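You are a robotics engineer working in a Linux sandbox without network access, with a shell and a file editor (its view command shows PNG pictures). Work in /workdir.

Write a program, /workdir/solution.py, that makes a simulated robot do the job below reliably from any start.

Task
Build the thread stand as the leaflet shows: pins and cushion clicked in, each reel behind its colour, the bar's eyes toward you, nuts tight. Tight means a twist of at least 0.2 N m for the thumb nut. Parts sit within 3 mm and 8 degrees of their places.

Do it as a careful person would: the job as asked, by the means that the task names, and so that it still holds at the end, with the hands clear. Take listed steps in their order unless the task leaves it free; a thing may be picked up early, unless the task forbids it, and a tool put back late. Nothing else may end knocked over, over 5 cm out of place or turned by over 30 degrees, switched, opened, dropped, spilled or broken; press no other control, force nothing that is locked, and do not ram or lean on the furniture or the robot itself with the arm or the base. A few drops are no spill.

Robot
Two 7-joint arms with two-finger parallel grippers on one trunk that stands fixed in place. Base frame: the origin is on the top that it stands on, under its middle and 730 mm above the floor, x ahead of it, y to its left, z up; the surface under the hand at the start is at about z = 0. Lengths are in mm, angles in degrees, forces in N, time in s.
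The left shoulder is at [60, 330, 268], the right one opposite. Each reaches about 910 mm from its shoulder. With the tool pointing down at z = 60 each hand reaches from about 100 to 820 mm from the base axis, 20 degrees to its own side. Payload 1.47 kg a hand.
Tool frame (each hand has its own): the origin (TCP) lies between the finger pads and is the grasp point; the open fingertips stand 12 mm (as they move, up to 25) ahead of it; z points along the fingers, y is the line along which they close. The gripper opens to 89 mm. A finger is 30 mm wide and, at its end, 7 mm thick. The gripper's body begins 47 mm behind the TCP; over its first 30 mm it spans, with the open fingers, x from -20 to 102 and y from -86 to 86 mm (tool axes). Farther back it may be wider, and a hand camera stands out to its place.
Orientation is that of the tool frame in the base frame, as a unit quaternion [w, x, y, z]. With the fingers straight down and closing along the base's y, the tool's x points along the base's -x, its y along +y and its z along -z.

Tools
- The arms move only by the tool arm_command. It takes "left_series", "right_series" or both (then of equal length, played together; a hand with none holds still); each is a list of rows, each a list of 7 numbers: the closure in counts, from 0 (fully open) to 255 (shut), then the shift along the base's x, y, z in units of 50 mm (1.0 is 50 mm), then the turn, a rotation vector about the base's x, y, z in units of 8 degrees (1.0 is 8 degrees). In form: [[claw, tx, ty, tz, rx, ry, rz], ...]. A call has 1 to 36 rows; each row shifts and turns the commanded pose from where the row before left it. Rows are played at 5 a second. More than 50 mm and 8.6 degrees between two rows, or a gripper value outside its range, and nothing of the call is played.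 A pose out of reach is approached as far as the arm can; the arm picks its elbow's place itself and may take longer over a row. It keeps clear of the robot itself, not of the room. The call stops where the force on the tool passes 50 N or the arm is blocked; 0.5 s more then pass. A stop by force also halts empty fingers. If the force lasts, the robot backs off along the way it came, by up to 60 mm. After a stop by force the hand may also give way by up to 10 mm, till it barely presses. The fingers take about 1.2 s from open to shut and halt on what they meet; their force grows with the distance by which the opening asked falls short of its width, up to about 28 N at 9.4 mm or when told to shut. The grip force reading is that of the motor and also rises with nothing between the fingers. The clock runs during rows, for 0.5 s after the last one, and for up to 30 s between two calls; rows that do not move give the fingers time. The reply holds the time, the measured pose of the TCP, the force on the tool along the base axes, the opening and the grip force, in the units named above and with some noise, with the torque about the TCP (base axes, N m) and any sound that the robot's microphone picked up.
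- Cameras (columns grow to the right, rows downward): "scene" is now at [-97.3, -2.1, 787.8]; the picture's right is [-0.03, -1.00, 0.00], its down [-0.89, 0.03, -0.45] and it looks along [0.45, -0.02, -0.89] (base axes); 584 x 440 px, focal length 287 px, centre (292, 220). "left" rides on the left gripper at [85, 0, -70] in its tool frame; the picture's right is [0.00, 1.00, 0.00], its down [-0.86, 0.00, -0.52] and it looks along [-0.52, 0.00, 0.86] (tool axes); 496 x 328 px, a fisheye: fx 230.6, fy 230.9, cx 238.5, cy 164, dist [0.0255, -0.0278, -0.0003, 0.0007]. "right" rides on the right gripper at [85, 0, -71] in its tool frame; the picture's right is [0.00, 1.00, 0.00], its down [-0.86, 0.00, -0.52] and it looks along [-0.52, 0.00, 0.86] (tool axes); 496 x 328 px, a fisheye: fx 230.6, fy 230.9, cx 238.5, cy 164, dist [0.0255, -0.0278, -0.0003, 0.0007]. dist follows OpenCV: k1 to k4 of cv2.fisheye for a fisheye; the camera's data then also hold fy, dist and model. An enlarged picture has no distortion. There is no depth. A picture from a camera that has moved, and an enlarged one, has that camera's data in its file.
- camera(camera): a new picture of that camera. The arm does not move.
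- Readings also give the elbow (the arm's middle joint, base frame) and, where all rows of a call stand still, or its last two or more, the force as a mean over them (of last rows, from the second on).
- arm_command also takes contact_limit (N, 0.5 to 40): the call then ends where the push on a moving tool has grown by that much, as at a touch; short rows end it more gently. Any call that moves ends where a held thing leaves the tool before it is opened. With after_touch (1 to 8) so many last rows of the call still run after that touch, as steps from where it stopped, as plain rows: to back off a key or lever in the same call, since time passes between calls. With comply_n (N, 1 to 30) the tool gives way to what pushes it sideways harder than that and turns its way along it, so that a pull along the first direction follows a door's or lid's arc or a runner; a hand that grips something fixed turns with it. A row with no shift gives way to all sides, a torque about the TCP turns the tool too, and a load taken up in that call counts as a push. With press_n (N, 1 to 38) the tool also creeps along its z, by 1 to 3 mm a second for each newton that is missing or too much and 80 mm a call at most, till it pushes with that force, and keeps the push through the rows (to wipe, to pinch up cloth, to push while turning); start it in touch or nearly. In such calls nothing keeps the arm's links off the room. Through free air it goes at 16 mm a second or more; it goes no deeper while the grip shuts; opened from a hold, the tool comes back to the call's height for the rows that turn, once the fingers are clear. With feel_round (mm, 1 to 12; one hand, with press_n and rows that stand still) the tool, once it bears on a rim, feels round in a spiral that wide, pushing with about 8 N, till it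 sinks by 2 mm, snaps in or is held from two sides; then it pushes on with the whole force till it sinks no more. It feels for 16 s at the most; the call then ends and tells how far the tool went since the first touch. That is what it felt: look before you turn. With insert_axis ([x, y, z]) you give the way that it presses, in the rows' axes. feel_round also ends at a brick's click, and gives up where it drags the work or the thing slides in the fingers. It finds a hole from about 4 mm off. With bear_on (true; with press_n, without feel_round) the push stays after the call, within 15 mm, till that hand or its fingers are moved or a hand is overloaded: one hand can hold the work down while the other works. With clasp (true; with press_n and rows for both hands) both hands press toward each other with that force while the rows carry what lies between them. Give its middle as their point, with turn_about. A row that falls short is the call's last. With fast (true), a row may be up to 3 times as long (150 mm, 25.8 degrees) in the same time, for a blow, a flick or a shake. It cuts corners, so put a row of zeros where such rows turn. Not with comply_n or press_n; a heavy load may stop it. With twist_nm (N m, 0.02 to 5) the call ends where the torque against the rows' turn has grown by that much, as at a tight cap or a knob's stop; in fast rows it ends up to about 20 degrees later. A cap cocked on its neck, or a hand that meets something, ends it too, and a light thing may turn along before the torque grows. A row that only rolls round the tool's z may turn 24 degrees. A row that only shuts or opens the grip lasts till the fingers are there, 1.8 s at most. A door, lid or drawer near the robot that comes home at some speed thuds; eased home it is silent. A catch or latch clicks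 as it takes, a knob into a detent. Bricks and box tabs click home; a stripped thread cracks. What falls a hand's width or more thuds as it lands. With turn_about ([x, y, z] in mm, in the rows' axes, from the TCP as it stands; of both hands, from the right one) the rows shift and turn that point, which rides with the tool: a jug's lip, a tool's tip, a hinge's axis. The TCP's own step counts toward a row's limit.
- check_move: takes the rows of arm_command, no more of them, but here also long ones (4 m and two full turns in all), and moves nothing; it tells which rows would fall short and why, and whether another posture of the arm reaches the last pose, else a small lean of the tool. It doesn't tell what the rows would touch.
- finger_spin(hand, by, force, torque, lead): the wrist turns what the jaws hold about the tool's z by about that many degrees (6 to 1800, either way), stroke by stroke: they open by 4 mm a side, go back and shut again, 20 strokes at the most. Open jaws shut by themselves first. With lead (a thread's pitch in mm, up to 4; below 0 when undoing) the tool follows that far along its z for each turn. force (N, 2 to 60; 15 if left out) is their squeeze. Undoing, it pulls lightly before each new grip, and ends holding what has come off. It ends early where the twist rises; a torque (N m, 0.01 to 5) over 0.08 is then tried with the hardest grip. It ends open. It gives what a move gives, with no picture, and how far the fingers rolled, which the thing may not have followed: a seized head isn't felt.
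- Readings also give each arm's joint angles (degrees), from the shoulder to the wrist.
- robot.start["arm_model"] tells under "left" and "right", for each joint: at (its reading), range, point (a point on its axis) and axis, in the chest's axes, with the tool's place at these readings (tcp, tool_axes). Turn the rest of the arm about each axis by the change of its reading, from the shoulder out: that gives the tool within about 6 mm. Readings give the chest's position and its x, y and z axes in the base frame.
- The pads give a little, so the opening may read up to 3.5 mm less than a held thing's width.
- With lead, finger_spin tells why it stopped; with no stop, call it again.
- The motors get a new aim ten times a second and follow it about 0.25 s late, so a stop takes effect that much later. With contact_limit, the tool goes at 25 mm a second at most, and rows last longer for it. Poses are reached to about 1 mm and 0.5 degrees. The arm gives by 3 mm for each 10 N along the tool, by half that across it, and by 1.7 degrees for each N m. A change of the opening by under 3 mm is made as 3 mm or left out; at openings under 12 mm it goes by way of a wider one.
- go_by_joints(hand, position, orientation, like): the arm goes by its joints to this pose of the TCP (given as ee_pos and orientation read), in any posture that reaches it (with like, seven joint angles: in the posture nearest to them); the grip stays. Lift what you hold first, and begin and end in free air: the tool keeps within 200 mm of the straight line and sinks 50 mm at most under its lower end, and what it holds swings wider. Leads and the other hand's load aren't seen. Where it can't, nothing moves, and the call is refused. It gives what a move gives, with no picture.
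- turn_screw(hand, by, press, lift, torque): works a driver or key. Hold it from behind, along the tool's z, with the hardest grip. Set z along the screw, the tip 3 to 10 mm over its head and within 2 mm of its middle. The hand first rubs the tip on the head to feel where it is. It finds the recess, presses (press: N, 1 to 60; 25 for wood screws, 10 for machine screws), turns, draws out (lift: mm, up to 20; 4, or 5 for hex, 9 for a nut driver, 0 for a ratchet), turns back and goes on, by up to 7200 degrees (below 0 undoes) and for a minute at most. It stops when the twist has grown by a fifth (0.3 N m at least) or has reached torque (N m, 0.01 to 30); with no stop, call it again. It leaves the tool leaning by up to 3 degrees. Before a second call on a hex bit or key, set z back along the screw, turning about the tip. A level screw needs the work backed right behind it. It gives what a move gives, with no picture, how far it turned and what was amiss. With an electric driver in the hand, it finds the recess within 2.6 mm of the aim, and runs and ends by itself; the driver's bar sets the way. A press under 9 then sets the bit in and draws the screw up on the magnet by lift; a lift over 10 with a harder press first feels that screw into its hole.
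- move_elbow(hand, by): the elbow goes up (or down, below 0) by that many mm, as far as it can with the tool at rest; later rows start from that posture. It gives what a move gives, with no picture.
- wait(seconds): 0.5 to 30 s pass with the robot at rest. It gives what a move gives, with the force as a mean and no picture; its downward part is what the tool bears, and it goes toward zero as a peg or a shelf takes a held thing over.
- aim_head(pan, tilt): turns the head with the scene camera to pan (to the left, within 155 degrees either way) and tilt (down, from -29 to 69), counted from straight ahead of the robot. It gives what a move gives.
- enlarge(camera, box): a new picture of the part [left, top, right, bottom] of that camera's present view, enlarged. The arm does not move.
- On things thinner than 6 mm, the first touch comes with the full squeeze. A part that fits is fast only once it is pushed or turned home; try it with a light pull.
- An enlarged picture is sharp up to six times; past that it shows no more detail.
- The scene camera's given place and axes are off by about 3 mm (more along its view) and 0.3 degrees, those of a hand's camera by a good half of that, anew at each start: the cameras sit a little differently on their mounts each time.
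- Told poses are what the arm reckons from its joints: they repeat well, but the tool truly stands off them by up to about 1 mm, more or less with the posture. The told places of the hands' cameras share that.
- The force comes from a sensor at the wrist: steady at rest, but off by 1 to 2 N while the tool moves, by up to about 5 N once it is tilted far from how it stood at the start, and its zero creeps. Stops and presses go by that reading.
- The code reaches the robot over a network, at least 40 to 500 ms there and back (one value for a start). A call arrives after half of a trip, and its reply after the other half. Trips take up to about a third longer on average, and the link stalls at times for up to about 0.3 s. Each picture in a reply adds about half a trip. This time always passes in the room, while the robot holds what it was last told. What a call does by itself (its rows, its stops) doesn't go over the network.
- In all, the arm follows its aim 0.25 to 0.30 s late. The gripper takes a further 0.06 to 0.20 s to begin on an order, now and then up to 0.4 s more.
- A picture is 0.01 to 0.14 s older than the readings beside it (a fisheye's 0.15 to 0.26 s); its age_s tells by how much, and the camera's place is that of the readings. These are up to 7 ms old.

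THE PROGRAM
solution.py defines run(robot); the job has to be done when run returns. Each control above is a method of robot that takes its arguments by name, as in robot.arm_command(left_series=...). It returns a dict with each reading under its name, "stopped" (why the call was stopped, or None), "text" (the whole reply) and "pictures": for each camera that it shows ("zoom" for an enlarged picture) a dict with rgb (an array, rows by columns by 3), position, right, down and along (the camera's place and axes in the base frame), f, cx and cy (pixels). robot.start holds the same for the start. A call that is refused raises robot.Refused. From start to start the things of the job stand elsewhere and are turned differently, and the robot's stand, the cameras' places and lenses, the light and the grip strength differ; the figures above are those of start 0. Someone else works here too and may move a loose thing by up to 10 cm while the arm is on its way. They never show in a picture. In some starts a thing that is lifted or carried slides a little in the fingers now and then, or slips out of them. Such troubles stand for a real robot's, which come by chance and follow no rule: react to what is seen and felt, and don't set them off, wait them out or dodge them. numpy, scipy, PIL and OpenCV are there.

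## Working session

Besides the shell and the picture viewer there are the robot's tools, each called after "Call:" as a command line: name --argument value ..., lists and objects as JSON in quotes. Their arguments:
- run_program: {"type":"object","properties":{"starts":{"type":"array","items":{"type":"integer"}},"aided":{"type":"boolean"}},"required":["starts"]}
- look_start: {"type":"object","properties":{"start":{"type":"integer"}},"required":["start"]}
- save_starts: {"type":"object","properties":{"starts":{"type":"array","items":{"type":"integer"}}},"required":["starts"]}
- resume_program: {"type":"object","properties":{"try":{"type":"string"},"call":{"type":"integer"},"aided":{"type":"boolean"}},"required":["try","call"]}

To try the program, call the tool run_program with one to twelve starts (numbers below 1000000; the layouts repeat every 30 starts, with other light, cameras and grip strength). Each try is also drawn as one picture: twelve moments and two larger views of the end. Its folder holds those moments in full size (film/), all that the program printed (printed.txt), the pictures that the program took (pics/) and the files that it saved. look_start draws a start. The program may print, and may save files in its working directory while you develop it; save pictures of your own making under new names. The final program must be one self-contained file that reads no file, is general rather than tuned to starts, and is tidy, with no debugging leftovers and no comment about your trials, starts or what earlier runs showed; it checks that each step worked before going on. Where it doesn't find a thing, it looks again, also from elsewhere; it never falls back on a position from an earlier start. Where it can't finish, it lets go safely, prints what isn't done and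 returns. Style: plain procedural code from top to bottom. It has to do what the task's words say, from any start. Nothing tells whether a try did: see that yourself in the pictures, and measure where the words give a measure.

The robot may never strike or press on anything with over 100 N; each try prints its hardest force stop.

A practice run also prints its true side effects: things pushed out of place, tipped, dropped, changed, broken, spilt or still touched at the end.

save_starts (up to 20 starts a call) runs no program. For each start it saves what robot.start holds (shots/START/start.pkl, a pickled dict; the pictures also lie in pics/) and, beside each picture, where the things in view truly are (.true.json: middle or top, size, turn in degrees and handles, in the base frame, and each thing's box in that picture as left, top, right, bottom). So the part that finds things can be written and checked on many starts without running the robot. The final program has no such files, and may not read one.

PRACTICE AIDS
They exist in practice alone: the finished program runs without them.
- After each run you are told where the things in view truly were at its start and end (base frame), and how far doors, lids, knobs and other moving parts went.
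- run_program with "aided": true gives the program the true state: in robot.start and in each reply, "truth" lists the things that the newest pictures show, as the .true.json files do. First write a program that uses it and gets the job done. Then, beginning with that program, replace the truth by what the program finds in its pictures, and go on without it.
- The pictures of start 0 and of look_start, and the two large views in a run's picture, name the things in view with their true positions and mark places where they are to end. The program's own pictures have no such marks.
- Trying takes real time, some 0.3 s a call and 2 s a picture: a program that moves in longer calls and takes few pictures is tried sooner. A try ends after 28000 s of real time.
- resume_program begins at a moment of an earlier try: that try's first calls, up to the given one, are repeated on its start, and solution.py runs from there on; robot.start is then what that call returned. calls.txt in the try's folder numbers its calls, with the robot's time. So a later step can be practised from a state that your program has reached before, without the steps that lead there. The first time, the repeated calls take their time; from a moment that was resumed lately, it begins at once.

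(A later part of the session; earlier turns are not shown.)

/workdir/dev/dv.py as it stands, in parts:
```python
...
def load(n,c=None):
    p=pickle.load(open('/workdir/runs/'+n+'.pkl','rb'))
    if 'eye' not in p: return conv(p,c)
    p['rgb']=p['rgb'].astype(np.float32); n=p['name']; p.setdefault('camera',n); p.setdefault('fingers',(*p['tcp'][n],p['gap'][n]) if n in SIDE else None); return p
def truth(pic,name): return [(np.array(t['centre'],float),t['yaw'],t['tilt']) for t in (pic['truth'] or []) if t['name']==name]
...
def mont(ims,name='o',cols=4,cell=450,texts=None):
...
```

```bash
cd /workdir; cat dev/wrap.py dev/trace.py dev/s.sh dev/l.sh dev/mk.sh dev/ed.py dev/dv.py; ls runs | tail -12; ls runs/020* | head -40
```

```text
# ================= practice wrapper (never part of the final program)
import pickle as _pk, time as _tm, traceback as _tb
np.set_printoptions(precision=1, suppress=True, linewidth=220)
_L = open('log.txt', 'w'); _D = {'n': 0, 'pics': 0, 'truth': None}
def _log(*a): print(*a, file=_L, flush=True)
def _truth(name): return [(np.array(t['centre'], float), t['yaw'], t['tilt']) for t in (_D['truth'] or []) if t['name'] == name]
_call0 = call
def call(control, **a):
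    import inspect
    who = '<'.join(f.function for f in inspect.stack(0)[1:5] if f.function not in ('play', 'move', 'run', '_run0', 'look', '<module>', '_look0', '<genexpr>', 'swing', 'fill') and not f.function.startswith('_'))
    try: r = _call0(control, **a)
    except Exception as e:
        _log('REFUSED', control, who, e); raise
    _D['n'] += 1
    if r.get('truth') is not None: _D['truth'] = r['truth']['things'] if isinstance(r['truth'], dict) else r['truth']
    hs = [h for h in SIDE if h + '_series' in a or a.get('hand') == h]
    ex = [l for l in r['text'].split('\n') if not l.startswith(('left_', 'right_', 'time_s', 'chest', 'head', 'left joints allow', 'right joints allow', 'stopped', 'truth', 'picture', 'hardest press', 'stops so far'))]
    s = f"{_D['n']:3d} {state['reading']['time_s']:6.1f} {control[:3]} {who}"
    if control == 'enlarge': s += f" {a['camera']} p{_D['pics']:03d}"; ex = []
    for h in hs:
        p, R = tool_pose(h); J = r[h + '_joint angles']
        s += f" | {h[0]} {p} d{p - aims[h].get('place', p)} y{wrap(heading(R[:, 1]) - 90):.0f} g{r[h + '_finger_gap']} F{np.array(r[h + '_contact_force'])} J3 {J[2]:.0f} J7 {J[6]:.0f} E{np.array(r[h + '_elbow']).round().astype(int)}"
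    _log(s, (r.get('stopped') or '').split(';')[0].replace('the force on the tool changed by as much as was asked', 'touch')[:150], [e[:200] for e in ex] or '')
    return r
_look0 = look
def look(name, points, margin):
    pic = _look0(name, points, margin); pic['id'] = _D['pics']
    _pk.dump(dict(pic, rgb=pic['rgb'].astype(np.uint8), fields={}, name=name, truth=_D['truth'], tcp={h: tool_pose(h) for h in SIDE}, gap={h: finger_gap(h) for h in SIDE}, base=state.get('base'), error=state['cameras'][name]['error']), open(f"p{_D['pics']:03d}.pkl", 'wb'))
    _D['pics'] += 1
    return pic
_run0 = run
def run(robot):
    t0 = _tm.time()
    _D['truth'] = robot.start.get('truth')
    try: _run0(robot)
    except Exception: _tb.print_exc(file=_L); _L.flush(); print('EXC', _tb.format_exc()[-120:])
    _log('real', _tm.time() - t0, 'cpu', _tm.process_time())


# ---- practice tracing
def _t(t): return f"{t['kind']} {t['place']} tilt {np.degrees(np.arccos(np.clip(t['rot'][2,2],-1,1))):.1f} yaw {heading(t['rot'][:,0] if t['rot'][2,2]>.85 else t['rot'][:,2]):.1f} sc {t['score']:.2f} {t.get('camera','')[:1]} {'' if t.get('tint') is None else np.round(t["tint"].astype(float),2).tolist()}"
_NAME = {'pin': 'reel pin', 'reel': 'cotton reel', 'cushion': 'pin cushion', 'thimble': 'thimble', 'nut': 'thumb nut', 'bar': 'guide bar', 'base': 'thread stand base'}
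def _near(kind, p):
    T = _truth(_NAME[kind])
    return min(T, key=lambda t: np.linalg.norm(t[0] - p)) if T else None
def _wrapf(name, after):
    f = globals()[name]
    def _g(*a, **k):
        r = f(*a, **k)
        try: after(r, *a, **k)
        except Exception as e: _log('trace error', name, repr(e))
        return r
    globals()[name] = _g
_wrapf('fit_near', lambda r, pic, t, *a: _log('    near', _t(r), 'was', t['place'], f"{t['score']:.2f}", 'T', _near(t['kind'], r['place'])))
_wrapf('base_in', lambda r, *a: _log('    base_in', r and _t(r), 'T', _truth(_NAME['base'])))
_wrapf('find_base', lambda r, *a: _log('    find_base', r, state.get('base', [0])[0], 'T', _truth(_NAME['base'])))
_wrapf('learn_mount', lambda r, n, *a: _log('    mount', n, r, state['cameras'][n]['error'].round(2).tolist(), state['base'][0]))
_wrapf('survey', lambda r: [_log('    S', _t(t)) for t in things])
def _held(r, hand, kind, knocked):
    p, R = tool_pose(hand); o, T = state['held']
    _log('    held', r, kind, 'off', o, 'tilt', f"{np.degrees(np.arctan2(T[0, 2], -T[2, 2])):.1f}", f"lean {aims[hand]['lean']:.1f} sc {_D.get('best', 0):.2f}", 'Toff', (_near(kind, p + R @ o) or [p])[0] @ R - p @ R, 'Ttilt', (_near(kind, p + R @ o) or [0, 0, None])[2]); _D['best'] = 0
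_wrapf('measure_held', _held)
def _fit(r, *a, **k):
    _D['last'] = r
    if r['kind'] != 'base' and len(a) > 5: _D['best'] = max(_D.get('best', 0), r['score'])
_wrapf('fit', _fit)
_wrapf('sits', lambda r, hand, seat: _log('    sits', r, _t(_D['last']), 'd', _D['last']['place'] - on_base(seat['at']), 'T', _near(seat['kind'], on_base(seat['at']))))
_wrapf('insert', lambda r, hand, seat: _log('    insert', r, seat['kind'], f"short {held_middle(hand)[2] - seat['at'][2]:.1f} click {state['clicked']}"))
_wrapf('pick', lambda r, hand, t: _log('    pick', r, t['kind']))
def _fill(r, seat):
    _log('=== fill', r, seat['kind'], seat['at'], 'call', _D['n'])
    _pk.dump(({k: v for k, v in state.items() if k not in ('robot', 'reading')}, aims, things, [dict(s, done=s['done'] or (s is seat and r)) for s in seats], _D['n'], _D['pics']), open(f"state{_D['n']:04d}.pkl", 'wb'))
_wrapf('fill', _fill)
#!/bin/bash
# s.sh run : one-line summary of the steps
python - "$@" <<'P'
import sys,re,glob
for pat in sys.argv[1:]:
  for d in sorted(glob.glob('/workdir/runs/'+pat), key=lambda d:int(d.split('start')[1])):
    out=[]; ev=''
    for l in open(d+'/log.txt'):
        if l.startswith('=== fill'):
            w=l.split(); out.append(f"{w[3][:2]}{'' if w[2]=='True' else '!FAIL'}@{w[-1]}{'['+ev+']' if ev else ''}"); ev=''
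        elif l.startswith('REFUSED'): ev+='R'
        elif l.startswith('    pick False'): ev+='p'
        elif l.startswith('    insert False'): ev+='i'
        elif l.startswith('    sits False'): ev+='s'
        elif l.startswith('    held False'): ev+='h'
        elif l.startswith('    base_in None'): ev+='b'
        elif l.startswith('    find_base False'): ev+='F'
        elif l.startswith('    mount') and 'False' in l: ev+='M'
        elif l.startswith('Traceback'): ev+='EXC'
        elif l[0] in ' 0123456789' and not l.startswith('    '):
            if 'thud' in l: ev+='T'
            if 'blocked' in l or 'leant' in l: ev+='X'
            if 'out of reach' in l: ev+='O'
            if 'passed' in l or 'force limit' in l: ev+='N'
            if re.search(r'go_ travel<put_back', l): ev+='u'
            if re.search(r'arm press_home', l) and not ev.endswith('H'): ev+='H'
            if re.search(r'go_ travel<stand_up', l): ev+='U'
            if re.search(r'no longer|has left|leaves|slipped', l): ev+='L'
    print(d.split('/')[-1], ' '.join(out), ev)
P
#!/bin/bash
# l.sh run from to : compact log
sed -n "$2,$3p" /workdir/runs/$1*/log.txt | sed -E 's/ J3 [-0-9]+ J7 [-0-9]+ E\[[^]]*\]//g; s/array//g; s/ +/ /g; s/\[ /[/g; s/stopped in row [0-9]+ \((left|right) hand\): //g' | cut -c1-${4:-190}
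#!/bin/bash
# mk.sh [dev file ...] : sources + optional practice files
cd /workdir; cat src/[a-z]_*.py "$@" > solution.py; python -c "import ast;ast.parse(open('solution.py').read())"; python -m pyflakes solution.py 2>/dev/null | head; wc -l solution.py
def sub(p, old, new):
    p='/workdir/'+p; s=open(p).read(); assert s.count(old)==1, (p, old, s.count(old)); open(p,'w').write(s.replace(old,new))
def between(p, a, b, new):
    p='/workdir/'+p; s=open(p).read(); i=s.index(a); j=s.index(b,i) if b else len(s); open(p,'w').write(s[:i]+new+s[j:])
import sys,pickle,glob,time,numpy as np,cv2
for _f in sorted(glob.glob('/workdir/src/[a-z]_*.py')): exec(compile(open(_f).read(),_f,'exec'))
np.set_printoptions(precision=2,suppress=True,linewidth=170)
def conv(raw,c=None):
    A=np.array([raw['right'],raw['down'],raw['along']],float).T; e=np.array(raw['position'],float)
    if c is not None: e=e+A@c[:3]; A=A@spin(c[3:6])
    return dict(rgb=raw['rgb'].astype(np.float32),eye=e,axes=A,f=raw['f'],centre=np.array([raw['cx'],raw['cy']],float),fields={},fingers=None,camera='scene',tcp=raw.get('tcp'))
def load(n,c=None):
    p=pickle.load(open('/workdir/runs/'+n+'.pkl','rb'))
    if 'eye' not in p: return conv(p,c)
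    p['rgb']=p['rgb'].astype(np.float32); n=p['name']; p.setdefault('camera',n); p.setdefault('fingers',(*p['tcp'][n],p['gap'][n]) if n in SIDE else None); return p
def truth(pic,name): return [(np.array(t['centre'],float),t['yaw'],t['tilt']) for t in (pic['truth'] or []) if t['name']==name]
def draw(pic,items,scale=2,crop=True):
    im=cv2.resize(pic['rgb'][:,:,::-1].astype(np.uint8),None,fx=scale,fy=scale,interpolation=cv2.INTER_CUBIC); U=[]
    for t in items:
        u=project(pic,open_outline(pic,t['kind'],t['place'],t['rot'])[0])*scale; U.append(u)
        for a in u: cv2.circle(im,(int(a[0]),int(a[1])),1 if crop else 0,(255,255,0),-1)
    if crop and U:
        U=np.vstack(U); c=(U.min(0)+U.max(0))/2; w=min((U.max(0)-U.min(0)).max()/2*1.15+8,700)
        im=cv2.getRectSubPix(im,(int(2*w),int(2*w)),(int(c[0]),int(c[1])))
    return im
def mont(ims,name='o',cols=4,cell=450,texts=None):
    out=[]
    for i,im in enumerate(ims):
        s=cell/max(im.shape[:2]); im=cv2.resize(im,None,fx=s,fy=s,interpolation=cv2.INTER_AREA if s<1 else cv2.INTER_CUBIC)
        if texts: cv2.putText(im,texts[i],(3,13),0,0.45,(0,255,255),1)
        out.append(im)
    rows=[]
    for i in range(0,len(out),cols):
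        H=max(m.shape[0] for m in out[i:i+cols]); row=np.zeros((H,cols*cell,3),np.uint8)
        for j,m in enumerate(out[i:i+cols]): row[:m.shape[0],j*cell:j*cell+m.shape[1]]=m
        rows.append(row)
    cv2.imwrite('/workdir/pics/'+name+'.png',np.vstack(rows))
019_start0
019_start16
019_start22
019_start28
020_start0
020_start12
020_start16
020_start19
020_start22
020_start24
020_start28
020_start7
runs/020_start0:
calls.txt
film
film.png
log.txt
p000.pkl
p001.pkl
p002.pkl
p003.pkl
p004.pkl
p005.pkl
p006.pkl
p007.pkl
p008.pkl
p009.pkl
p010.pkl
p011.pkl
p012.pkl
p013.pkl
p014.pkl
p015.pkl
p016.pkl
p017.pkl
p018.pkl
p019.pkl
p020.pkl
p021.pkl
p022.pkl
p023.pkl
p024.pkl
p025.pkl
p026.pkl
p027.pkl
p028.pkl
p029.pkl
p030.pkl
p031.pkl
p032.pkl
p033.pkl
p034.pkl
```

```bash
cd /workdir; cat dev/arm.py dev/arm2.py; nproc; free -g; df -h /workdir | tail -1
```

```text
import pickle,numpy as np,json,glob
from scipy.spatial.transform import Rotation as Rot
from scipy.optimize import least_squares
np.set_printoptions(precision=0,suppress=True,linewidth=200)
def fk(m,q):
    R=np.eye(3); t=np.zeros(3); P=[];A=[]
    for p,a,d in zip(np.array(m['point']),np.array(m['axis']),np.array(q)-m['at']):
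        P.append(R@p+t);A.append(R@a); Q=Rot.from_rotvec(np.radians(d)*a/np.linalg.norm(a)).as_matrix()
        t=t+R@(p-Q@p); R=R@Q
    o=np.array([0,0,268.])
    return np.array(P)+o,np.array(A),R@m['tcp']+t+o,R@np.array(m['tool_axes']).T
def body(m,q):
    P,A,tcp,T=fk(m,q); w=P[4]; corner=w+342.5*A[4]*np.sign(A[4]@(P[3]-w))
    return np.vstack([np.linspace(corner,w,12),np.linspace(P[3],corner,3),np.linspace(P[1],P[3],5),[w+(P[6]-w)*[1,1,0]]]),tcp,T
def clear(m,q,reels):
    B,tcp,T=body(m,q); fx=reels[0]-35
    cab=np.hypot(np.maximum(fx-B[:,0],0),np.maximum(655-B[:,2],0)).min()
    return cab,B[:,1].min()-(reels[1]-955),tcp
def tool(yaw,lean=0): return Rot.from_euler('z',yaw,degrees=True).as_matrix()@np.diag([-1.,1,-1])@Rot.from_euler('y',lean,degrees=True).as_matrix()
def ik(m,p,R,like):
    def f(q):
        _,_,tcp,T=fk(m,q); return np.r_[tcp-p,Rot.from_matrix(T@R.T).as_rotvec()*200,(q-like)*0.01]
    return least_squares(f,np.array(like,float)).x
def start(i):
    s=pickle.load(open(f'/workdir/shots/{i}/start.pkl','rb'))
    T=json.load(open(glob.glob(f'/workdir/shots/{i}/pics/*scene*.true.json')[0]))['things']
    return s,(np.mean([x['centre'] for x in T if 'cotton' in x['name']],0)[:2]/50).round(1)*50
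import sys; sys.path.insert(0,'/workdir/dev')
from arm import *
s,reels=start(7); print(reels)
def like(h,p,yaw,lean=0):
    S=1 if h=='left' else -1; R=tool(yaw,lean); w=np.array(p)-240*R[:,2]; way=w[:2]-[60,330*S]; r=np.hypot(*way); hd=np.degrees(np.arctan2(way[1],way[0]))
    return np.array([-S*hd,0.19*r-89,0,184-0.17*r,0,75,(S*(yaw-hd))%360-180])
def sol(h,p,yaw,lean=0): return ik(s['arm_model'][h],np.array(p,float),tool(yaw,lean),like(h,p,yaw,lean))
2
               total        used        free      shared  buff/cache   available
Mem:               3           0           3           0           0           3
Swap:              0           0           0
/dev/vda        252G  4.7G   77G   6% /
```

```bash
cd /workdir; grep -n "=== fill\|held \|insert \|pick \|base_in None\|mount\|passed\|thud\|sits" runs/020_start16/log.txt | sed -E 's/ +/ /g' | cut -c1-200 | head -90
```

```text
29: base_in None T [(array([352., 6., 64.]), -98.0, 0)]
30: base_in None T [(array([352., 6., 64.]), -98.0, 0)]
31: mount left False [0.0, 0.0, 0.0, 0.0, 0.0, 0.0] [348.3 4.1 -0.8]
57: base_in None T [(array([352., 6., 64.]), -98.0, 0)]
58: mount left True [-2.01, 1.3, -4.15, -0.01, -0.29, -0.01] [353.3 6.4 0. ]
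78: mount right True [1.22, -2.49, 3.81, 0.28, -0.26, -0.35] [353. 6.4 0. ]
81: mount scene True [0.44, 1.53, -3.37, 0.4, -0.2, -0.02] [353. 6.4 0. ]
112: 69 114.6 arm set_gap<pick | r [ 330.2 -364.8 229.9] d[ 0. -0.1 0.2] y-90 g17.3 F[-0.2 0. -0.2] J3 -8 J7 -92 E[ -94 -342 522] 
113: 70 117.0 go_ travel<look_closely<pick | r [ 299.4 -265.2 205. ] d[-30.8 99.5 -24.7] y-144 g17.3 F[ 0.2 0.3 -0.1] J3 -13 J7 -11 E[ -90 -433 504] 
115: 72 118.5 enl look_closely<pick right p031 
117: 73 120.2 arm pick | r [ 300.2 -265.1 116.9] d[-0.6 0.3 0.5] y-144 g17.3 F[ 0.1 0. -0.5] J3 -16 J7 -11 E[ -55 -411 530] 
118: 74 124.0 arm pick | r [ 300.5 -265.4 49.1] d[-0.3 0. 0.4] y-144 g17.3 F[-0.1 0. -0.1] J3 -19 J7 -12 E[ 12 -376 558] 
119: 75 125.8 arm set_gap<pick | r [ 300.5 -265.4 49. ] d[-0.3 0. 0.3] y-144 g6.1 F[-0.1 -0.1 -0.1] J3 -19 J7 -12 E[ 12 -376 558] 
120: 76 127.4 arm pick | r [ 301.2 -265.6 62.6] d[ 0.4 -0.2 -0.1] y-144 g6.1 F[-0.2 0.1 -0.5] J3 -18 J7 -12 E[ -4 -384 554] 
121: pick True pin
127: 81 133.2 enl measure_held right p033 
128: held False pin off [0.2 0. 4.3] tilt -0.2 lean -0.2 sc 0.25 Toff [-0.2 0. 3.4] Ttilt 0
134: 86 139.2 enl measure_held right p035 
135: held False pin off [0.2 0. 4.3] tilt -0.2 lean -0.2 sc 0.16 Toff [-0.3 0.4 3.9] Ttilt 0
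141: 91 145.6 enl measure_held right p037 
142: held False pin off [0.2 0. 4.3] tilt -0.2 lean -0.2 sc 0.19 Toff [-1.2 0.2 4.2] Ttilt 0
148: 96 155.0 enl measure_held right p039 
149: held False pin off [0.2 0. 4.3] tilt -0.2 lean -0.2 sc 0.28 Toff [-0.3 -0.7 3.9] Ttilt 0
188:113 191.1 arm set_gap<pick | r [ 330. -365.3 229.9] d[ 0. 0.2 -0.1] y-90 g16.8 F[-0.2 0.1 -0.3] J3 -8 J7 -92 E[ -93 -342 523] 
189:114 196.4 go_ travel<look_closely<pick | r [ 300.3 -311.1 205.1] d[-29.7 54.4 -24.9] y42 g16.8 F[-0.1 0. -0.2] J3 13 J7 132 E[-123 -283 498] 
191:116 197.9 enl look_closely<pick right p049 
193:117 199.6 arm pick | r [ 299.9 -308.9 115.6] d[-0.7 0.2 0.2] y42 g16.8 F[-0.3 0. -0.3] J3 17 J7 132 E[ -88 -289 523] 
194:118 200.9 arm settle<pick | r [ 301.4 -308.8 115.5] d[0.8 0.3 0.1] y42 g16.8 F[-0.3 0. -0.2] J3 17 J7 132 E[ -84 -289 525] 
195:119 202.1 arm settle<pick | r [ 300.1 -309. 114.7] d[-0.5 0.1 -0.7] y42 g16.8 F[0. 0. 0.] J3 17 J7 132 E[ -87 -290 524] 
196:120 205.9 arm pick | r [ 300. -308.6 46.9] d[-0.6 0.5 -0.8] y42 g16.8 F[-0.1 0.1 -0.1] J3 20 J7 132 E[ -10 -300 556] 
197:121 207.8 arm set_gap<pick | r [ 300.1 -308.7 47. ] d[-0.5 0.4 -0.7] y42 g6.1 F[ 0.5 -0.3 -0.1] J3 20 J7 132 E[ -10 -300 556] 
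198:122 209.4 arm pick | r [ 300.2 -308.8 61.6] d[-0.4 0.3 -0.1] y42 g6.1 F[ 0.1 0.1 -0.4] J3 20 J7 132 E[ -31 -297 550] 
199: pick True pin
205:127 216.8 enl measure_held right p051 
206: held False pin off [-0.1 -0. 3.3] tilt -0.4 lean -0.4 sc 0.09 Toff [1.4 0. 2. ] Ttilt 0
212:132 222.8 enl measure_held right p053 
213: held False pin off [-0.1 -0. 3.3] tilt -0.4 lean -0.4 sc 0.13 Toff [0.5 0.4 2. ] Ttilt 0
219:137 228.9 enl measure_held right p055 
220: held False pin off [-0.1 -0. 3.3] tilt -0.4 lean -0.4 sc 0.07 Toff [1.4 0.5 1.7] Ttilt 0
226:142 238.2 enl measure_held right p057 
227: held True pin off [0.5 0.4 2.5] tilt -0.5 lean -0.4 sc 0.51 Toff [ 1. -0. 1.9] Ttilt 0
229:144 242.3 arm insert | r [336.7 117. 54.1] d[-0.5 -0.3 13.7] y120 g6.1 F[-0.3 -0.3 -0.3] J3 -1 J7 117 E[ 148 -186 513] stopped in row 1 (right hand): touch 
230:145 245.6 arm feel_in<insert<place_part | r [337.1 117.3 43.8] d[ 0.4 0.3 -10.3] y120 g6.1 F[-0.5 -0.3 0.3] J3 -1 J7 117 E[ 152 -181 509] stopped in row 3 (right hand): it sank and bears again, or
231: insert True pin short -0.7 click True
234:148 248.6 enl sits right p058 
235: sits True pin [337.5 116.5 41.6] tilt 0.0 yaw -97.6 sc 0.85 d [ 0.3 -0.1 0.7] T (array([337., 117., 42.]), 77.0, 0)
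236:=== fill True pin [-107.5 -30. 42. ] call 148
237:149 250.1 arm set_gap<pick | r [337.4 117.1 123.4] d[ 0.3 -0.2 -0.3] y120 g16.8 F[-0.3 -0.1 -0.4] J3 -1 J7 117 E[ 132 -212 532] 
239:151 254.9 go_ travel<look_closely<pick | r [ 300.4 -265.4 204.2] d[ -36.7 -382.7 -0.8] y180 g16.8 F[ 0. -0.1 -0.3] J3 11 J7 7 E[-118 -326 507] 
241:153 256.4 enl look_closely<pick right p059 
243:154 258.1 arm pick | r [ 299.5 -265. 116.5] d[-0.1 0.3 0.9] y-180 g16.8 F[-0.2 0. -0.1] J3 14 J7 7 E[ -80 -324 531] 
244:155 259.4 arm settle<pick | r [ 299.6 -265.2 115.6] d[ 0. 0.1 -0. ] y-180 g16.8 F[0.1 0.1 0. ] J3 14 J7 6 E[ -80 -325 531] 
245:156 263.1 arm pick | r [ 299.2 -265.5 48.1] d[-0.4 -0.2 0.2] y-180 g16.8 F[-0.1 -0.1 -0.2] J3 16 J7 6 E[ -4 -319 558] 
246:157 264.8 arm set_gap<pick | r [ 299.2 -265.5 48.1] d[-0.4 -0.2 0.2] y-180 g6.1 F[ 0.1 0. -0.1] J3 16 J7 6 E[ -4 -319 558] 
247:158 266.4 arm pick | r [ 299.6 -265.8 61.7] d[ 0. -0.5 -0.2] y-180 g5.6 F[-0.1 0.1 -0.6] J3 15 J7 6 E[ -23 -321 554] 
248: pick True pin
254:163 273.7 enl measure_held right p061 
255: held True pin off [ 5.1 1.2 20.5] tilt 0.1 lean 0.0 sc 0.37 Toff [ 1.5 -0.4 28. ] Ttilt 6
257:165 276.8 arm insert | r [330.4 72.4 81.2] d[ 1.2 3.1 22.5] y-108 g5.6 F[-0.3 -0.2 0.2] J3 3 J7 -15 E[ 134 -226 537] stopped in row 1 (right hand): touch 
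259:167 294.1 enl measure_held right p062 
260: held True pin off [-4. 2.1 24.1] tilt 9.7 lean 0.0 sc 0.52 Toff [ 0.5 0.6 25.5] Ttilt 20
261: insert False pin short 10.4 click False
267:172 299.3 enl measure_held right p064 
268: held True pin off [-3.9 1.7 24.1] tilt 8.7 lean 9.7 sc 0.46 Toff [ 0.5 0.1 25.4] Ttilt 11
271:175 304.9 arm insert | r [331.5 74.1 76.9] d[ 0.7 -0.2 14.3] y-108 g5.6 F[-0.3 0.5 1. ] J3 2 J7 -21 E[ 126 -237 543] stopped in row 1 (right hand): touch 
272:176 324.4 arm feel_in<insert<place_part | r [332.4 83. 42. ] d[ 0.9 8.9 -34.9] y-108 g5.6 F[-1.9 -1.7 3.5] J3 2 J7 -18 E[ 144 -210 527] stopped in row 3 (right hand): it sank and bears again, or i
273:177 324.4 enl measure_held right p065 
274: held True pin off [-6.9 1.7 26. ] tilt 23.9 lean 5.2 sc 0.40 Toff [ 2.4 -0.6 17.3] Ttilt 83
275: insert True pin short -26.5 click False
284:186 338.7 enl sits right p066 
285: sits False pin [332.9 73.3 41.1] tilt 0.0 yaw -97.5 sc 0.15 d [ 0.4 -0.2 -0.1] T (array([334., 87., 22.]), -15.0, 89)
288:189 342.9 enl sits scene p067 
289: sits False pin [332.8 72.9 41.7] tilt 0.0 yaw -97.5 sc 0.01 d [ 0.4 -0.7 0.5] T (array([334., 87., 22.]), -15.0, 89)
343:211 399.5 arm set_gap<pick | r [ 330.2 -365.3 230. ] d[0.1 0.1 0. ] y-90 g16.8 F[-0.1 0. -0.5] J3 -8 J7 -92 E[ -92 -343 523] 
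344:212 403.2 go_ travel<look_closely<pick | r [ 333.2 -265.1 205. ] d[ 3.1 100.3 -25. ] y138 g16.8 F[-0.3 0. -0.7] J3 12 J7 48 E[ -82 -319 530] 
346:214 404.6 enl look_closely<pick right p089 
348:215 406.4 arm pick | r [ 332.7 -264.5 114.9] d[0.2 0.1 0.1] y138 g16.8 F[-0.3 0. -0.2] J3 14 J7 48 E[ -35 -318 550] 
349:216 410.1 arm pick | r [ 332.1 -264.8 47. ] d[-0.4 -0.2 -0.1] y138 g16.8 F[ 0.1 0.3 -0.4] J3 16 J7 49 E[ 37 -315 564] 
350:217 411.9 arm set_gap<pick | r [ 332.1 -264.8 47. ] d[-0.4 -0.2 -0.1] y138 g6.1 F[ 0. 0.1 -0.5] J3 16 J7 49 E[ 37 -315 564] 
351:218 413.6 arm pick | r [ 332.5 -265. 61.1] d[ 0. -0.4 -0. ] y138 g6.1 F[-0.3 0. -0.7] J3 16 J7 48 E[ 20 -315 563] 
352: pick True pin
358:223 419.6 enl measure_held right p091 
359: held False pin off [ 0.2 -0. 3.9] tilt -0.4 lean -0.4 sc 0.18 Toff [ 1. -0.2 2.9] Ttilt 0
365:228 425.7 enl measure_held right p093 
366: held False pin off [ 0.2 -0. 3.9] tilt -0.4 lean -0.4 sc 0.10 Toff [ 0.9 -0. 1.4] Ttilt 0
372:233 434.0 enl measure_held right p095 
373: held False pin off [ 0.2 -0. 3.9] tilt -0.4 lean -0.4 sc 0.25 Toff [ 1.5 -0.4 1.7] Ttilt 0
379:238 443.6 enl measure_held right p097 
380: held False pin off [ 0.2 -0. 3.9] tilt -0.4 lean -0.4 sc 0.18 Toff [1.4 0.8 1.9] Ttilt 0
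441:267 520.2 arm set_gap<pick | r [ 330.4 -364.7 230.2] d[0. 0. 0.] y-90 g16.8 F[-0.3 0. -0.4] J3 -8 J7 -92 E[ -94 -342 522] 
```

View /workdir/runs/020_start16/film.png

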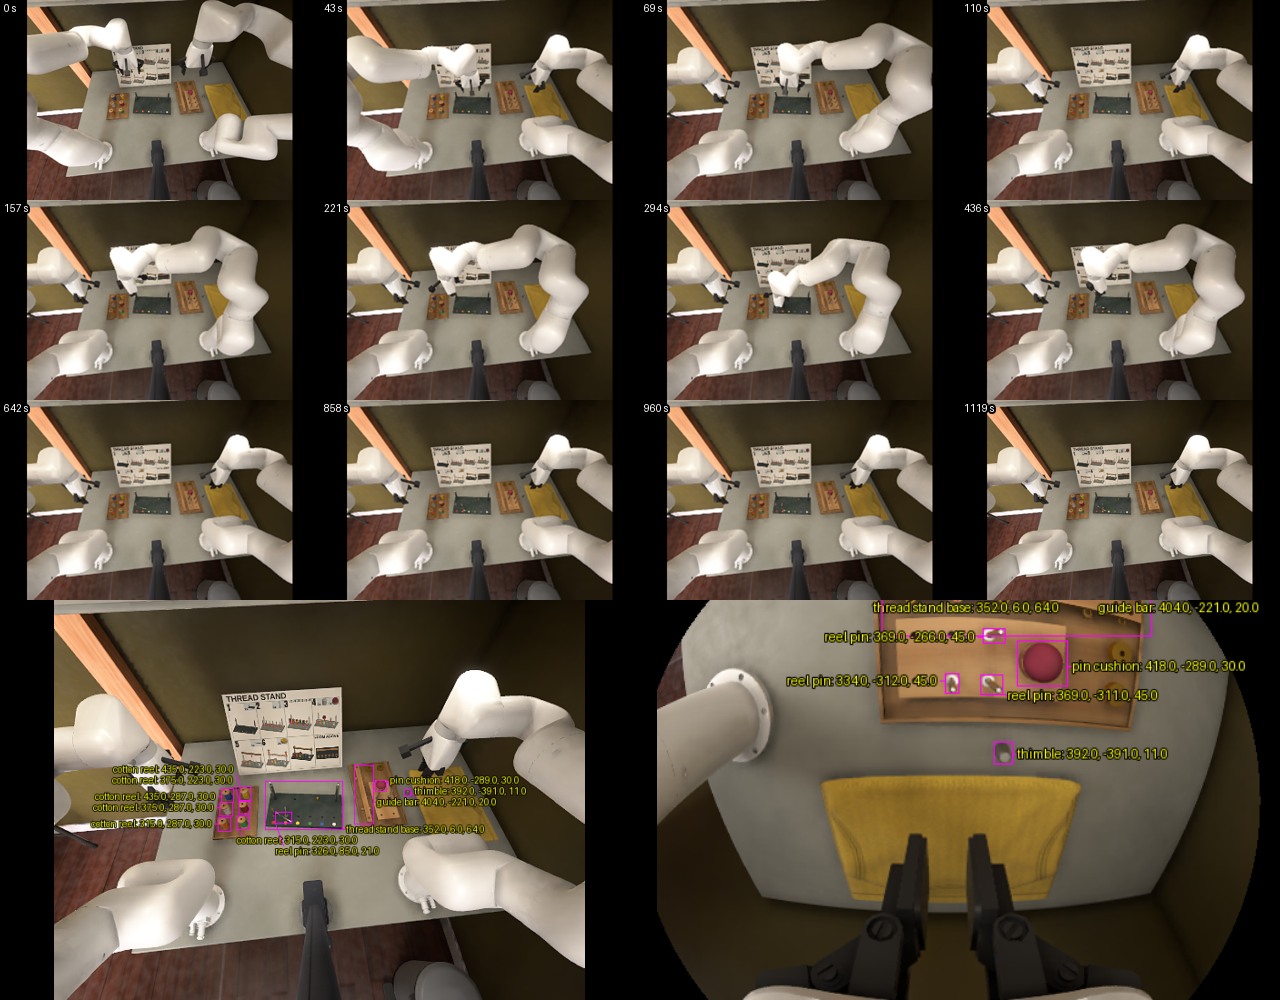

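```bash
cd /workdir; cat > dev/t30.py <<'E'
exec(open('/workdir/dev/dv.py').read())
import sys
run=sys.argv[1]; ims=[];tx=[]
for n in sys.argv[3:]:
    p=load(f'{run}/p{int(n):03d}')
    tcp,R,g=p['fingers']
    T=min(truth(p,sys.argv[2]),key=lambda t:np.linalg.norm(t[0]-tcp))
    ims.append(p['rgb'][:,:,::-1].astype(np.uint8)); tx.append(f"{n} {((T[0]-tcp)@R).round(1)} t{T[2]}")
mont(ims,cols=4,cell=400,texts=tx)
E
python dev/t30.py 020_start16 'reel pin' 33 35 37 39 51 53 57 61 62 64 91 93
```

```text
(no output)
```

View /workdir/pics/o.png

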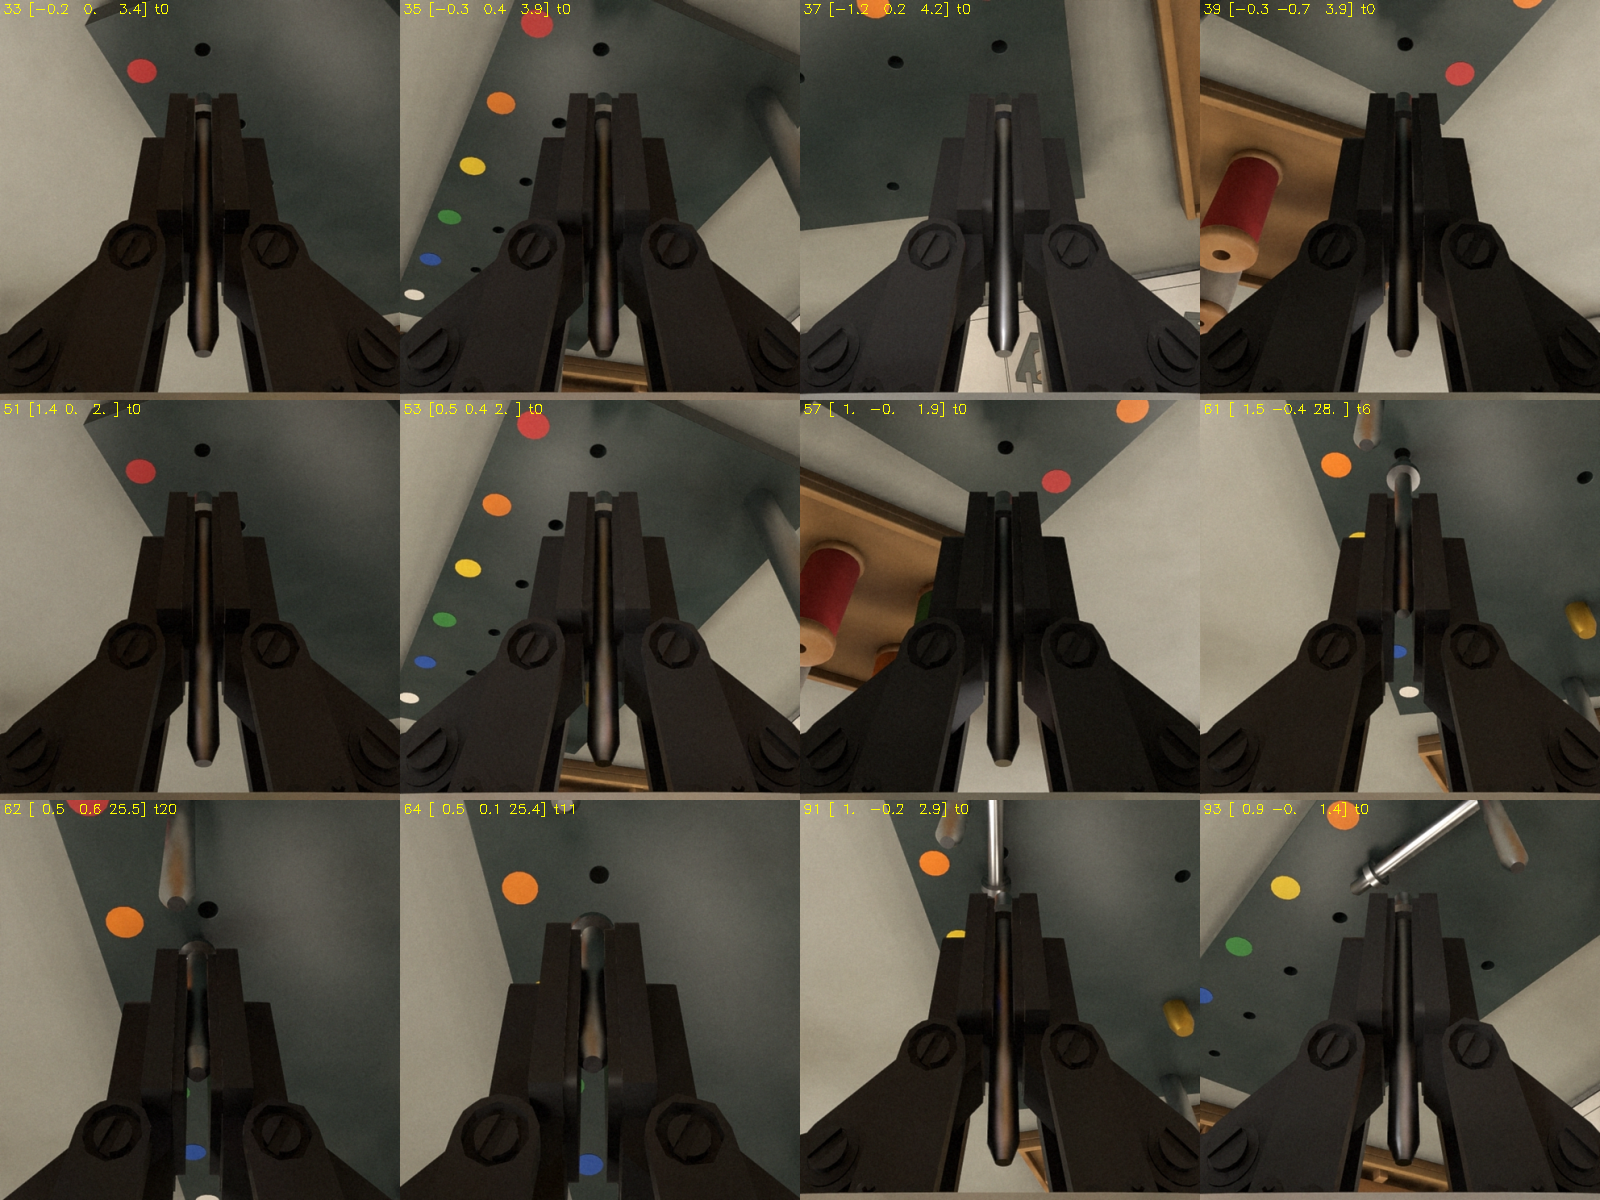

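```bash
cd /workdir; for r in 020_start0 020_start12 020_start19 020_start22 020_start24 020_start28 019_start16; do echo "== $r"; grep "held " runs/$r/log.txt | grep -v "^ *[0-9]" | sed -E 's/ +/ /g; s/\[ /[/g; s/held //; s/lean [-0-9.]+ //' | awk '{printf "%s | ", $0; if (NR%2==0) print ""}' | cut -c1-200; echo; done | head -120
```

```text
== 020_start0
 True pin off [-0.8 -1.8 5.6] tilt -22.8 sc 0.78 Toff [-0.7 -0.6 6.7] Ttilt 0 |  True pin off [0.3 -0.1 1.9] tilt -18.3 sc 0.41 Toff [0.2 0.5 4.4] Ttilt 0 | 
 True pin off [0.3 0.2 3.7] tilt -10.5 sc 0.40 Toff [2. 0. 4.] Ttilt 0 |  True pin off [-1. -0.1 5.2] tilt -23.2 sc 0.42 Toff [-0.7 0.6 6.5] Ttilt 1 | 
 False pin off [0.2 0. 4.2] tilt -3.6 sc 0.19 Toff [1.5 -0.8 2.8] Ttilt 0 |  True pin off [-0.1 -1.3 3.5] tilt -3.6 sc 0.48 Toff [1. -0. 3.4] Ttilt 0 | 
 True pin off [-1.1 -0.9 4.6] tilt -4.7 sc 0.53 Toff [0.1 0.3 5. ] Ttilt 0 |  True reel off [0.3 0.1 20. ] tilt -0.1 sc 0.93 Toff [0.6 -0. 19.8] Ttilt 0 | 
 True reel off [4.5 0.3 19.9] tilt -17.4 sc 0.89 Toff [4.2 0.1 19.5] Ttilt 0 |  True reel off [-0.1 0.5 19.1] tilt -0.4 sc 0.87 Toff [0.6 0.4 18.9] Ttilt 0 | 
 True reel off [1. 0.2 19.6] tilt -9.8 sc 0.87 Toff [1.3 0.4 19.5] Ttilt 0 |  True reel off [1.1 0.3 20. ] tilt -0.3 sc 0.91 Toff [1.9 -0.4 19.6] Ttilt 0 | 
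 True reel off [2.4 -0.8 40.8] tilt -4.0 sc 0.51 Toff [3. -1. 39.6] Ttilt 2 |  True thimble off [0. -0.9 27.4] tilt -0.0 sc 0.91 Toff [0.4 -0. 28. ] Ttilt 0 | 
 True cushion off [-0.6 -0.3 19.2] tilt 0.1 sc 0.52 Toff [1.7 0.4 19. ] Ttilt 0 |  True bar off [1.1 0.1 19.9] tilt -0.3 sc 0.64 Toff [1. 4.3 19.3] Ttilt 0 | 

== 020_start12

== 020_start19
 False pin off [-0.5 0. 4.6] tilt -9.7 sc 0.30 Toff [-0.3 -0.5 2. ] Ttilt 0 |  False pin off [-0.5 0. 4.6] tilt -9.7 sc 0.28 Toff [-0.2 0.6 2.9] Ttilt 0 | 
 False pin off [-0.5 0. 4.6] tilt -9.7 sc 0.29 Toff [-0.4 -0.1 2. ] Ttilt 0 |  True pin off [-0.9 -1.5 4. ] tilt -9.8 sc 0.60 Toff [0.2 -0.6 1.8] Ttilt 0 | 
 False pin off [-0.3 0. 4.4] tilt -8.8 sc 0.31 Toff [-0. 0.5 2.2] Ttilt 0 |  True pin off [-0.2 -1.6 3.4] tilt -8.8 sc 0.74 Toff [0.3 -0.5 2.8] Ttilt 0 | 
 True pin off [0.4 -0.7 2.8] tilt -1.8 sc 0.70 Toff [0.2 0. 1.7] Ttilt 0 |  False pin off [0.2 0. 4.1] tilt -1.1 sc 0.22 Toff [0.1 -0.2 2.4] Ttilt 0 | 
 False pin off [0.2 0. 4.1] tilt -1.1 sc 0.26 Toff [0.1 0.2 2.6] Ttilt 0 |  True pin off [-0.2 -1.5 3.6] tilt -1.2 sc 0.65 Toff [0.1 -1. 2.3] Ttilt 0 | 
 True pin off [0.2 -0.9 3.5] tilt -0.1 sc 0.66 Toff [0.7 -0.2 3.1] Ttilt 0 |  False pin off [0.3 0. 3.8] tilt -0.1 sc 0.27 Toff [0.6 0.4 2.3] Ttilt 0 | 
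 False pin off [0.3 0. 3.8] tilt -0.1 sc 0.32 Toff [1.1 0.4 1.8] Ttilt 0 |  False pin off [0.3 0. 3.8] tilt -0.1 sc 0.32 Toff [-0.4 0.2 2.2] Ttilt 0 | 
 True pin off [-1.3 -1.2 5. ] tilt -0.1 sc 0.49 Toff [0.5 0.1 2.3] Ttilt 0 |  True reel off [0.3 -1.2 19.8] tilt -0.2 sc 0.86 Toff [0.9 0.3 18.5] Ttilt 0 | 
 True reel off [-0.1 -1.3 20.2] tilt -2.0 sc 0.87 Toff [0.1 -0.8 18.8] Ttilt 0 |  False reel off [0.4 -0. 20.4] tilt 0.2 sc 0.34 Toff [-0.7 -0.4 19.4] Ttilt 0 | 
 True reel off [-0.7 -1.1 20.7] tilt -0.3 sc 0.82 Toff [-0.3 0.1 20. ] Ttilt 0 |  True reel off [-1.6 -1.4 19.6] tilt 0.1 sc 0.86 Toff [-0.5 0.2 18.2] Ttilt 1 | 
 True reel off [-0.7 -1.3 20.1] tilt -0.4 sc 0.77 Toff [0.6 -0.7 18.8] Ttilt 0 |  True reel off [-0.4 -1.3 20.5] tilt -0.5 sc 0.86 Toff [-0.2 -0.1 19.1] Ttilt 0 | 
 True thimble off [1.9 -1.3 22. ] tilt -4.0 sc 0.65 Toff [1.4 -0.3 22.7] Ttilt 0 |  True cushion off [0.1 -0.6 18.9] tilt 0.2 sc 0.55 Toff [1.7 -0.7 17.8] Ttilt 0 | 
 True cushion off [-1.5 -0.6 11.2] tilt 16.9 sc 0.54 Toff [0.8 0.1 7.4] Ttilt 20 |  True cushion off [-2.8 -0.3 20.8] tilt -0.1 sc 0.37 Toff [1.6 -0.8 14.8] Ttilt 16 | 
 True cushion off [-8.7 -0.7 14. ] tilt -11.3 sc 0.41 Toff [2. -0.6 7.1] Ttilt 24 | 

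== 020_start22
 True pin off [-0.7 -0.8 4.3] tilt 0.1 sc 0.71 Toff [-0.1 0.4 4.7] Ttilt 0 |  False pin off [0.3 0. 3.4] tilt -0.1 sc 0.30 Toff [0.7 0.1 17. ] Ttilt 0 | 
 True pin off [1.4 -0.5 17.3] tilt -0.1 sc 0.45 Toff [0.6 -0.2 17.5] Ttilt 0 |  True pin off [-0.6 -0.6 4.7] tilt -0.0 sc 0.65 Toff [0.2 -0.3 4.8] Ttilt 0 | 
 True pin off [-0.1 -0.5 3.7] tilt -0.1 sc 0.50 Toff [-0.1 0.4 3.7] Ttilt 0 |  True pin off [-0.4 -0.6 4.5] tilt -0.1 sc 0.68 Toff [0.5 0.5 4.7] Ttilt 0 | 
 True pin off [0.3 -0.7 4. ] tilt -0.1 sc 0.49 Toff [1.1 -0.2 4.3] Ttilt 0 |  True reel off [-0.2 0.2 20.1] tilt -0.1 sc 0.91 Toff [0.1 -0. 19.1] Ttilt 0 | 
 True reel off [0.2 0.3 20.9] tilt -0.5 sc 0.94 Toff [0.2 0.5 19.7] Ttilt 0 |  True reel off [0.3 0. 20.9] tilt -0.5 sc 0.91 Toff [0.7 0.1 20.4] Ttilt 0 | 
 True reel off [0.2 0.2 20.6] tilt -0.4 sc 0.90 Toff [0.5 0.5 20.3] Ttilt 0 |  True reel off [0.4 -0.2 20.1] tilt -0.4 sc 0.93 Toff [0.9 -0.4 19.2] Ttilt 1 | 
 True reel off [-0.1 0.5 20. ] tilt -0.3 sc 0.91 Toff [0.8 0.4 19.6] Ttilt 0 |  True thimble off [0.3 -0.6 22.3] tilt -0.3 sc 0.89 Toff [0.4 0. 21.7] Ttilt 0 | 
 True cushion off [-1.9 -0.2 19. ] tilt 0.1 sc 0.50 Toff [0.5 0.5 17.1] Ttilt 0 |  True bar off [0.3 0.4 19.8] tilt -0.5 sc 0.71 Toff [0.6 3.5 18.4] Ttilt 1 | 
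 True nut off [-0.2 -0. 19.3] tilt 0.1 sc 0.85 Toff [0. 0. 0.] Ttilt None |  True nut off [0.2 -0.4 24.4] tilt -0.5 sc 0.62 Toff [0. 0. 0.] Ttilt None | 

== 020_start24
 False pin off [-0.4 0. 3.6] tilt -9.0 sc 0.33 Toff [0.5 -0.4 2.5] Ttilt 0 |  False pin off [-0.4 0. 3.6] tilt -9.0 sc 0.29 Toff [0.2 -0.1 2.2] Ttilt 0 | 
 True pin off [-0.1 1.3 3.5] tilt -9.0 sc 0.73 Toff [-1.1 -0. 3. ] Ttilt 0 |  False pin off [-0.8 0. 3.8] tilt -9.4 sc 0.29 Toff [0.4 -0.2 3.2] Ttilt 0 | 
 True pin off [-0.3 0.9 3.4] tilt -9.4 sc 0.70 Toff [-0.2 -0.3 2.6] Ttilt 0 |  False pin off [-0.2 0. 4.4] tilt -4.4 sc 0.18 Toff [0.2 -0.5 3.1] Ttilt 0 | 
 True pin off [-0.9 1.5 4.2] tilt -4.4 sc 0.58 Toff [-1. -0.6 3.9] Ttilt 0 |  True pin off [-0.3 0.8 3.3] tilt -1.1 sc 0.60 Toff [0.2 -1.1 2.6] Ttilt 0 | 
 True pin off [0.7 1.1 4.4] tilt -0.2 sc 0.53 Toff [1. -0.5 3.9] Ttilt 0 |  False pin off [0.3 0. 3.7] tilt -0.1 sc 0.23 Toff [0.2 -0. 11.9] Ttilt 2 | 
 False pin off [0.3 0. 3.7] tilt -0.1 sc 0.22 Toff [0.5 0.8 11.6] Ttilt 2 |  False pin off [0.3 0. 3.7] tilt -0.1 sc 0.15 Toff [0.8 0.3 12.1] Ttilt 2 | 
 False pin off [0.3 0. 3.7] tilt -0.1 sc 0.25 Toff [-0.7 -0.3 12.6] Ttilt 2 |  True pin off [0.4 0.5 2.7] tilt -0.1 sc 0.50 Toff [1.8 0.1 1.6] Ttilt 0 | 
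 True reel off [0.8 0.4 20. ] tilt -0.4 sc 0.93 Toff [1.3 -0. 19.3] Ttilt 0 |  True reel off [0.8 0.2 20.4] tilt -2.3 sc 0.90 Toff [1.6 -0.3 19.5] Ttilt 0 | 
 True reel off [0.6 0.3 19.4] tilt -0.4 sc 0.86 Toff [1.6 -0.2 18.4] Ttilt 0 |  True reel off [-0.9 -0. 19.4] tilt -0.6 sc 0.85 Toff [0.3 -0.3 18.6] Ttilt 0 | 
 True reel off [0.9 0.1 19.6] tilt -0.6 sc 0.93 Toff [1.3 0.1 18.8] Ttilt 0 |  True reel off [-0.6 -0.1 19.9] tilt -0.1 sc 0.82 Toff [-0.7 0.1 19.1] Ttilt 0 | 

== 020_start28
 True pin off [-0.3 1.5 4.7] tilt 0.1 sc 0.53 Toff [-0.6 -0. 4.7] Ttilt 0 |  False pin off [0.3 -0. 4. ] tilt 0.0 sc 0.25 Toff [-0.4 -0.1 3. ] Ttilt 0 | 
 True pin off [-0.2 0.7 3.5] tilt 0.0 sc 0.50 Toff [-0.8 0.2 3.4] Ttilt 0 |  True pin off [0.3 1.1 3.9] tilt 0.1 sc 0.44 Toff [-0.1 -0.1 3.4] Ttilt 0 | 
 True pin off [-0.4 1.3 3.7] tilt -0.1 sc 0.67 Toff [-0.5 0.4 3.9] Ttilt 0 |  True pin off [-0.3 1.5 3.8] tilt 0.2 sc 0.57 Toff [-0.6 -0.3 3.2] Ttilt 0 | 
 True pin off [-0.3 1.1 3.8] tilt -0.0 sc 0.59 Toff [-1. 0. 3.2] Ttilt 0 |  True reel off [-0.3 0.3 19.7] tilt -0.3 sc 0.86 Toff [-0.3 0.4 19.7] Ttilt 0 | 
 True reel off [0.2 0.7 19.7] tilt -0.5 sc 0.85 Toff [0.4 0.2 19.5] Ttilt 0 |  True reel off [-0.4 0.5 19.9] tilt -0.5 sc 0.85 Toff [-0.2 0.4 20.1] Ttilt 0 | 
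 True reel off [0.6 0.3 19.4] tilt -0.0 sc 0.88 Toff [1.2 -0.1 19. ] Ttilt 0 |  True reel off [-0.2 0.1 19.8] tilt -0.2 sc 0.89 Toff [0. -0.5 19.9] Ttilt 0 | 
 True reel off [-1.3 0.4 20.7] tilt -0.3 sc 0.82 Toff [-1. -0.3 20.2] Ttilt 0 |  True thimble off [0.1 0.9 22.6] tilt -0.1 sc 0.88 Toff [-0.4 -0. 22.6] Ttilt 0 | 
 True cushion off [-0.9 0.8 18.3] tilt 0.2 sc 0.55 Toff [-0.3 -0.3 18.6] Ttilt 0 |  True bar off [-0.3 -0.4 20. ] tilt -0.0 sc 0.66 Toff [-0.9 4.2 19.7] Ttilt 0 | 

== 019_start16
 True pin off [-0.9 0. 4.7] tilt -0.1 sc 0.76 Toff [-1.1 -0.4 5.2] Ttilt 0 |  True pin off [-0.5 0.4 4.8] tilt -0.2 sc 0.58 Toff [-0.4 0.1 4.7] Ttilt 0 | 
```

```bash
cd /workdir; grep -l "left the tool" runs/*/log.txt; grep -h "left the tool" runs/*/log.txt | cut -c1-260 | head; grep -c thud runs/0[12]*/log.txt | grep -v ":0"
```

```text
runs/020_start7/log.txt
 16   39.8 arm slide_base<face_base<prepare_base | l [341.8 105.4  92.3] d[-44.5  61.2   0.3] y125 g0.0 F[-0.1  0.4 -0.3] J3 6 J7 -18 E[ 69 317 565] | r [151.  -29.4  90.5] d[ -5.4 -81.2  -1.5] y-56 g12.8 F[-0.1 -0.9  0.9] J3 18 J7 -57 E[  28 -349  563] stoppe
 31   69.2 arm slide_base<face_base<prepare_base | l [374.9  58.4  92. ] d[-11.5  56.2  -0. ] y96 g0.0 F[ 0.1  0.1 -0.1] J3 -2 J7 -44 E[109 287 558] | r [143.4  30.5  88.8] d[-29.5 -57.3  -3.2] y-85 g12.8 F[-0.5  0.4 -0.2] J3 11 J7 -19 E[  63 -299  564] stoppe
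runs/019_start0/log.txt:1
runs/019_start16/log.txt:2
runs/019_start22/log.txt:1
```

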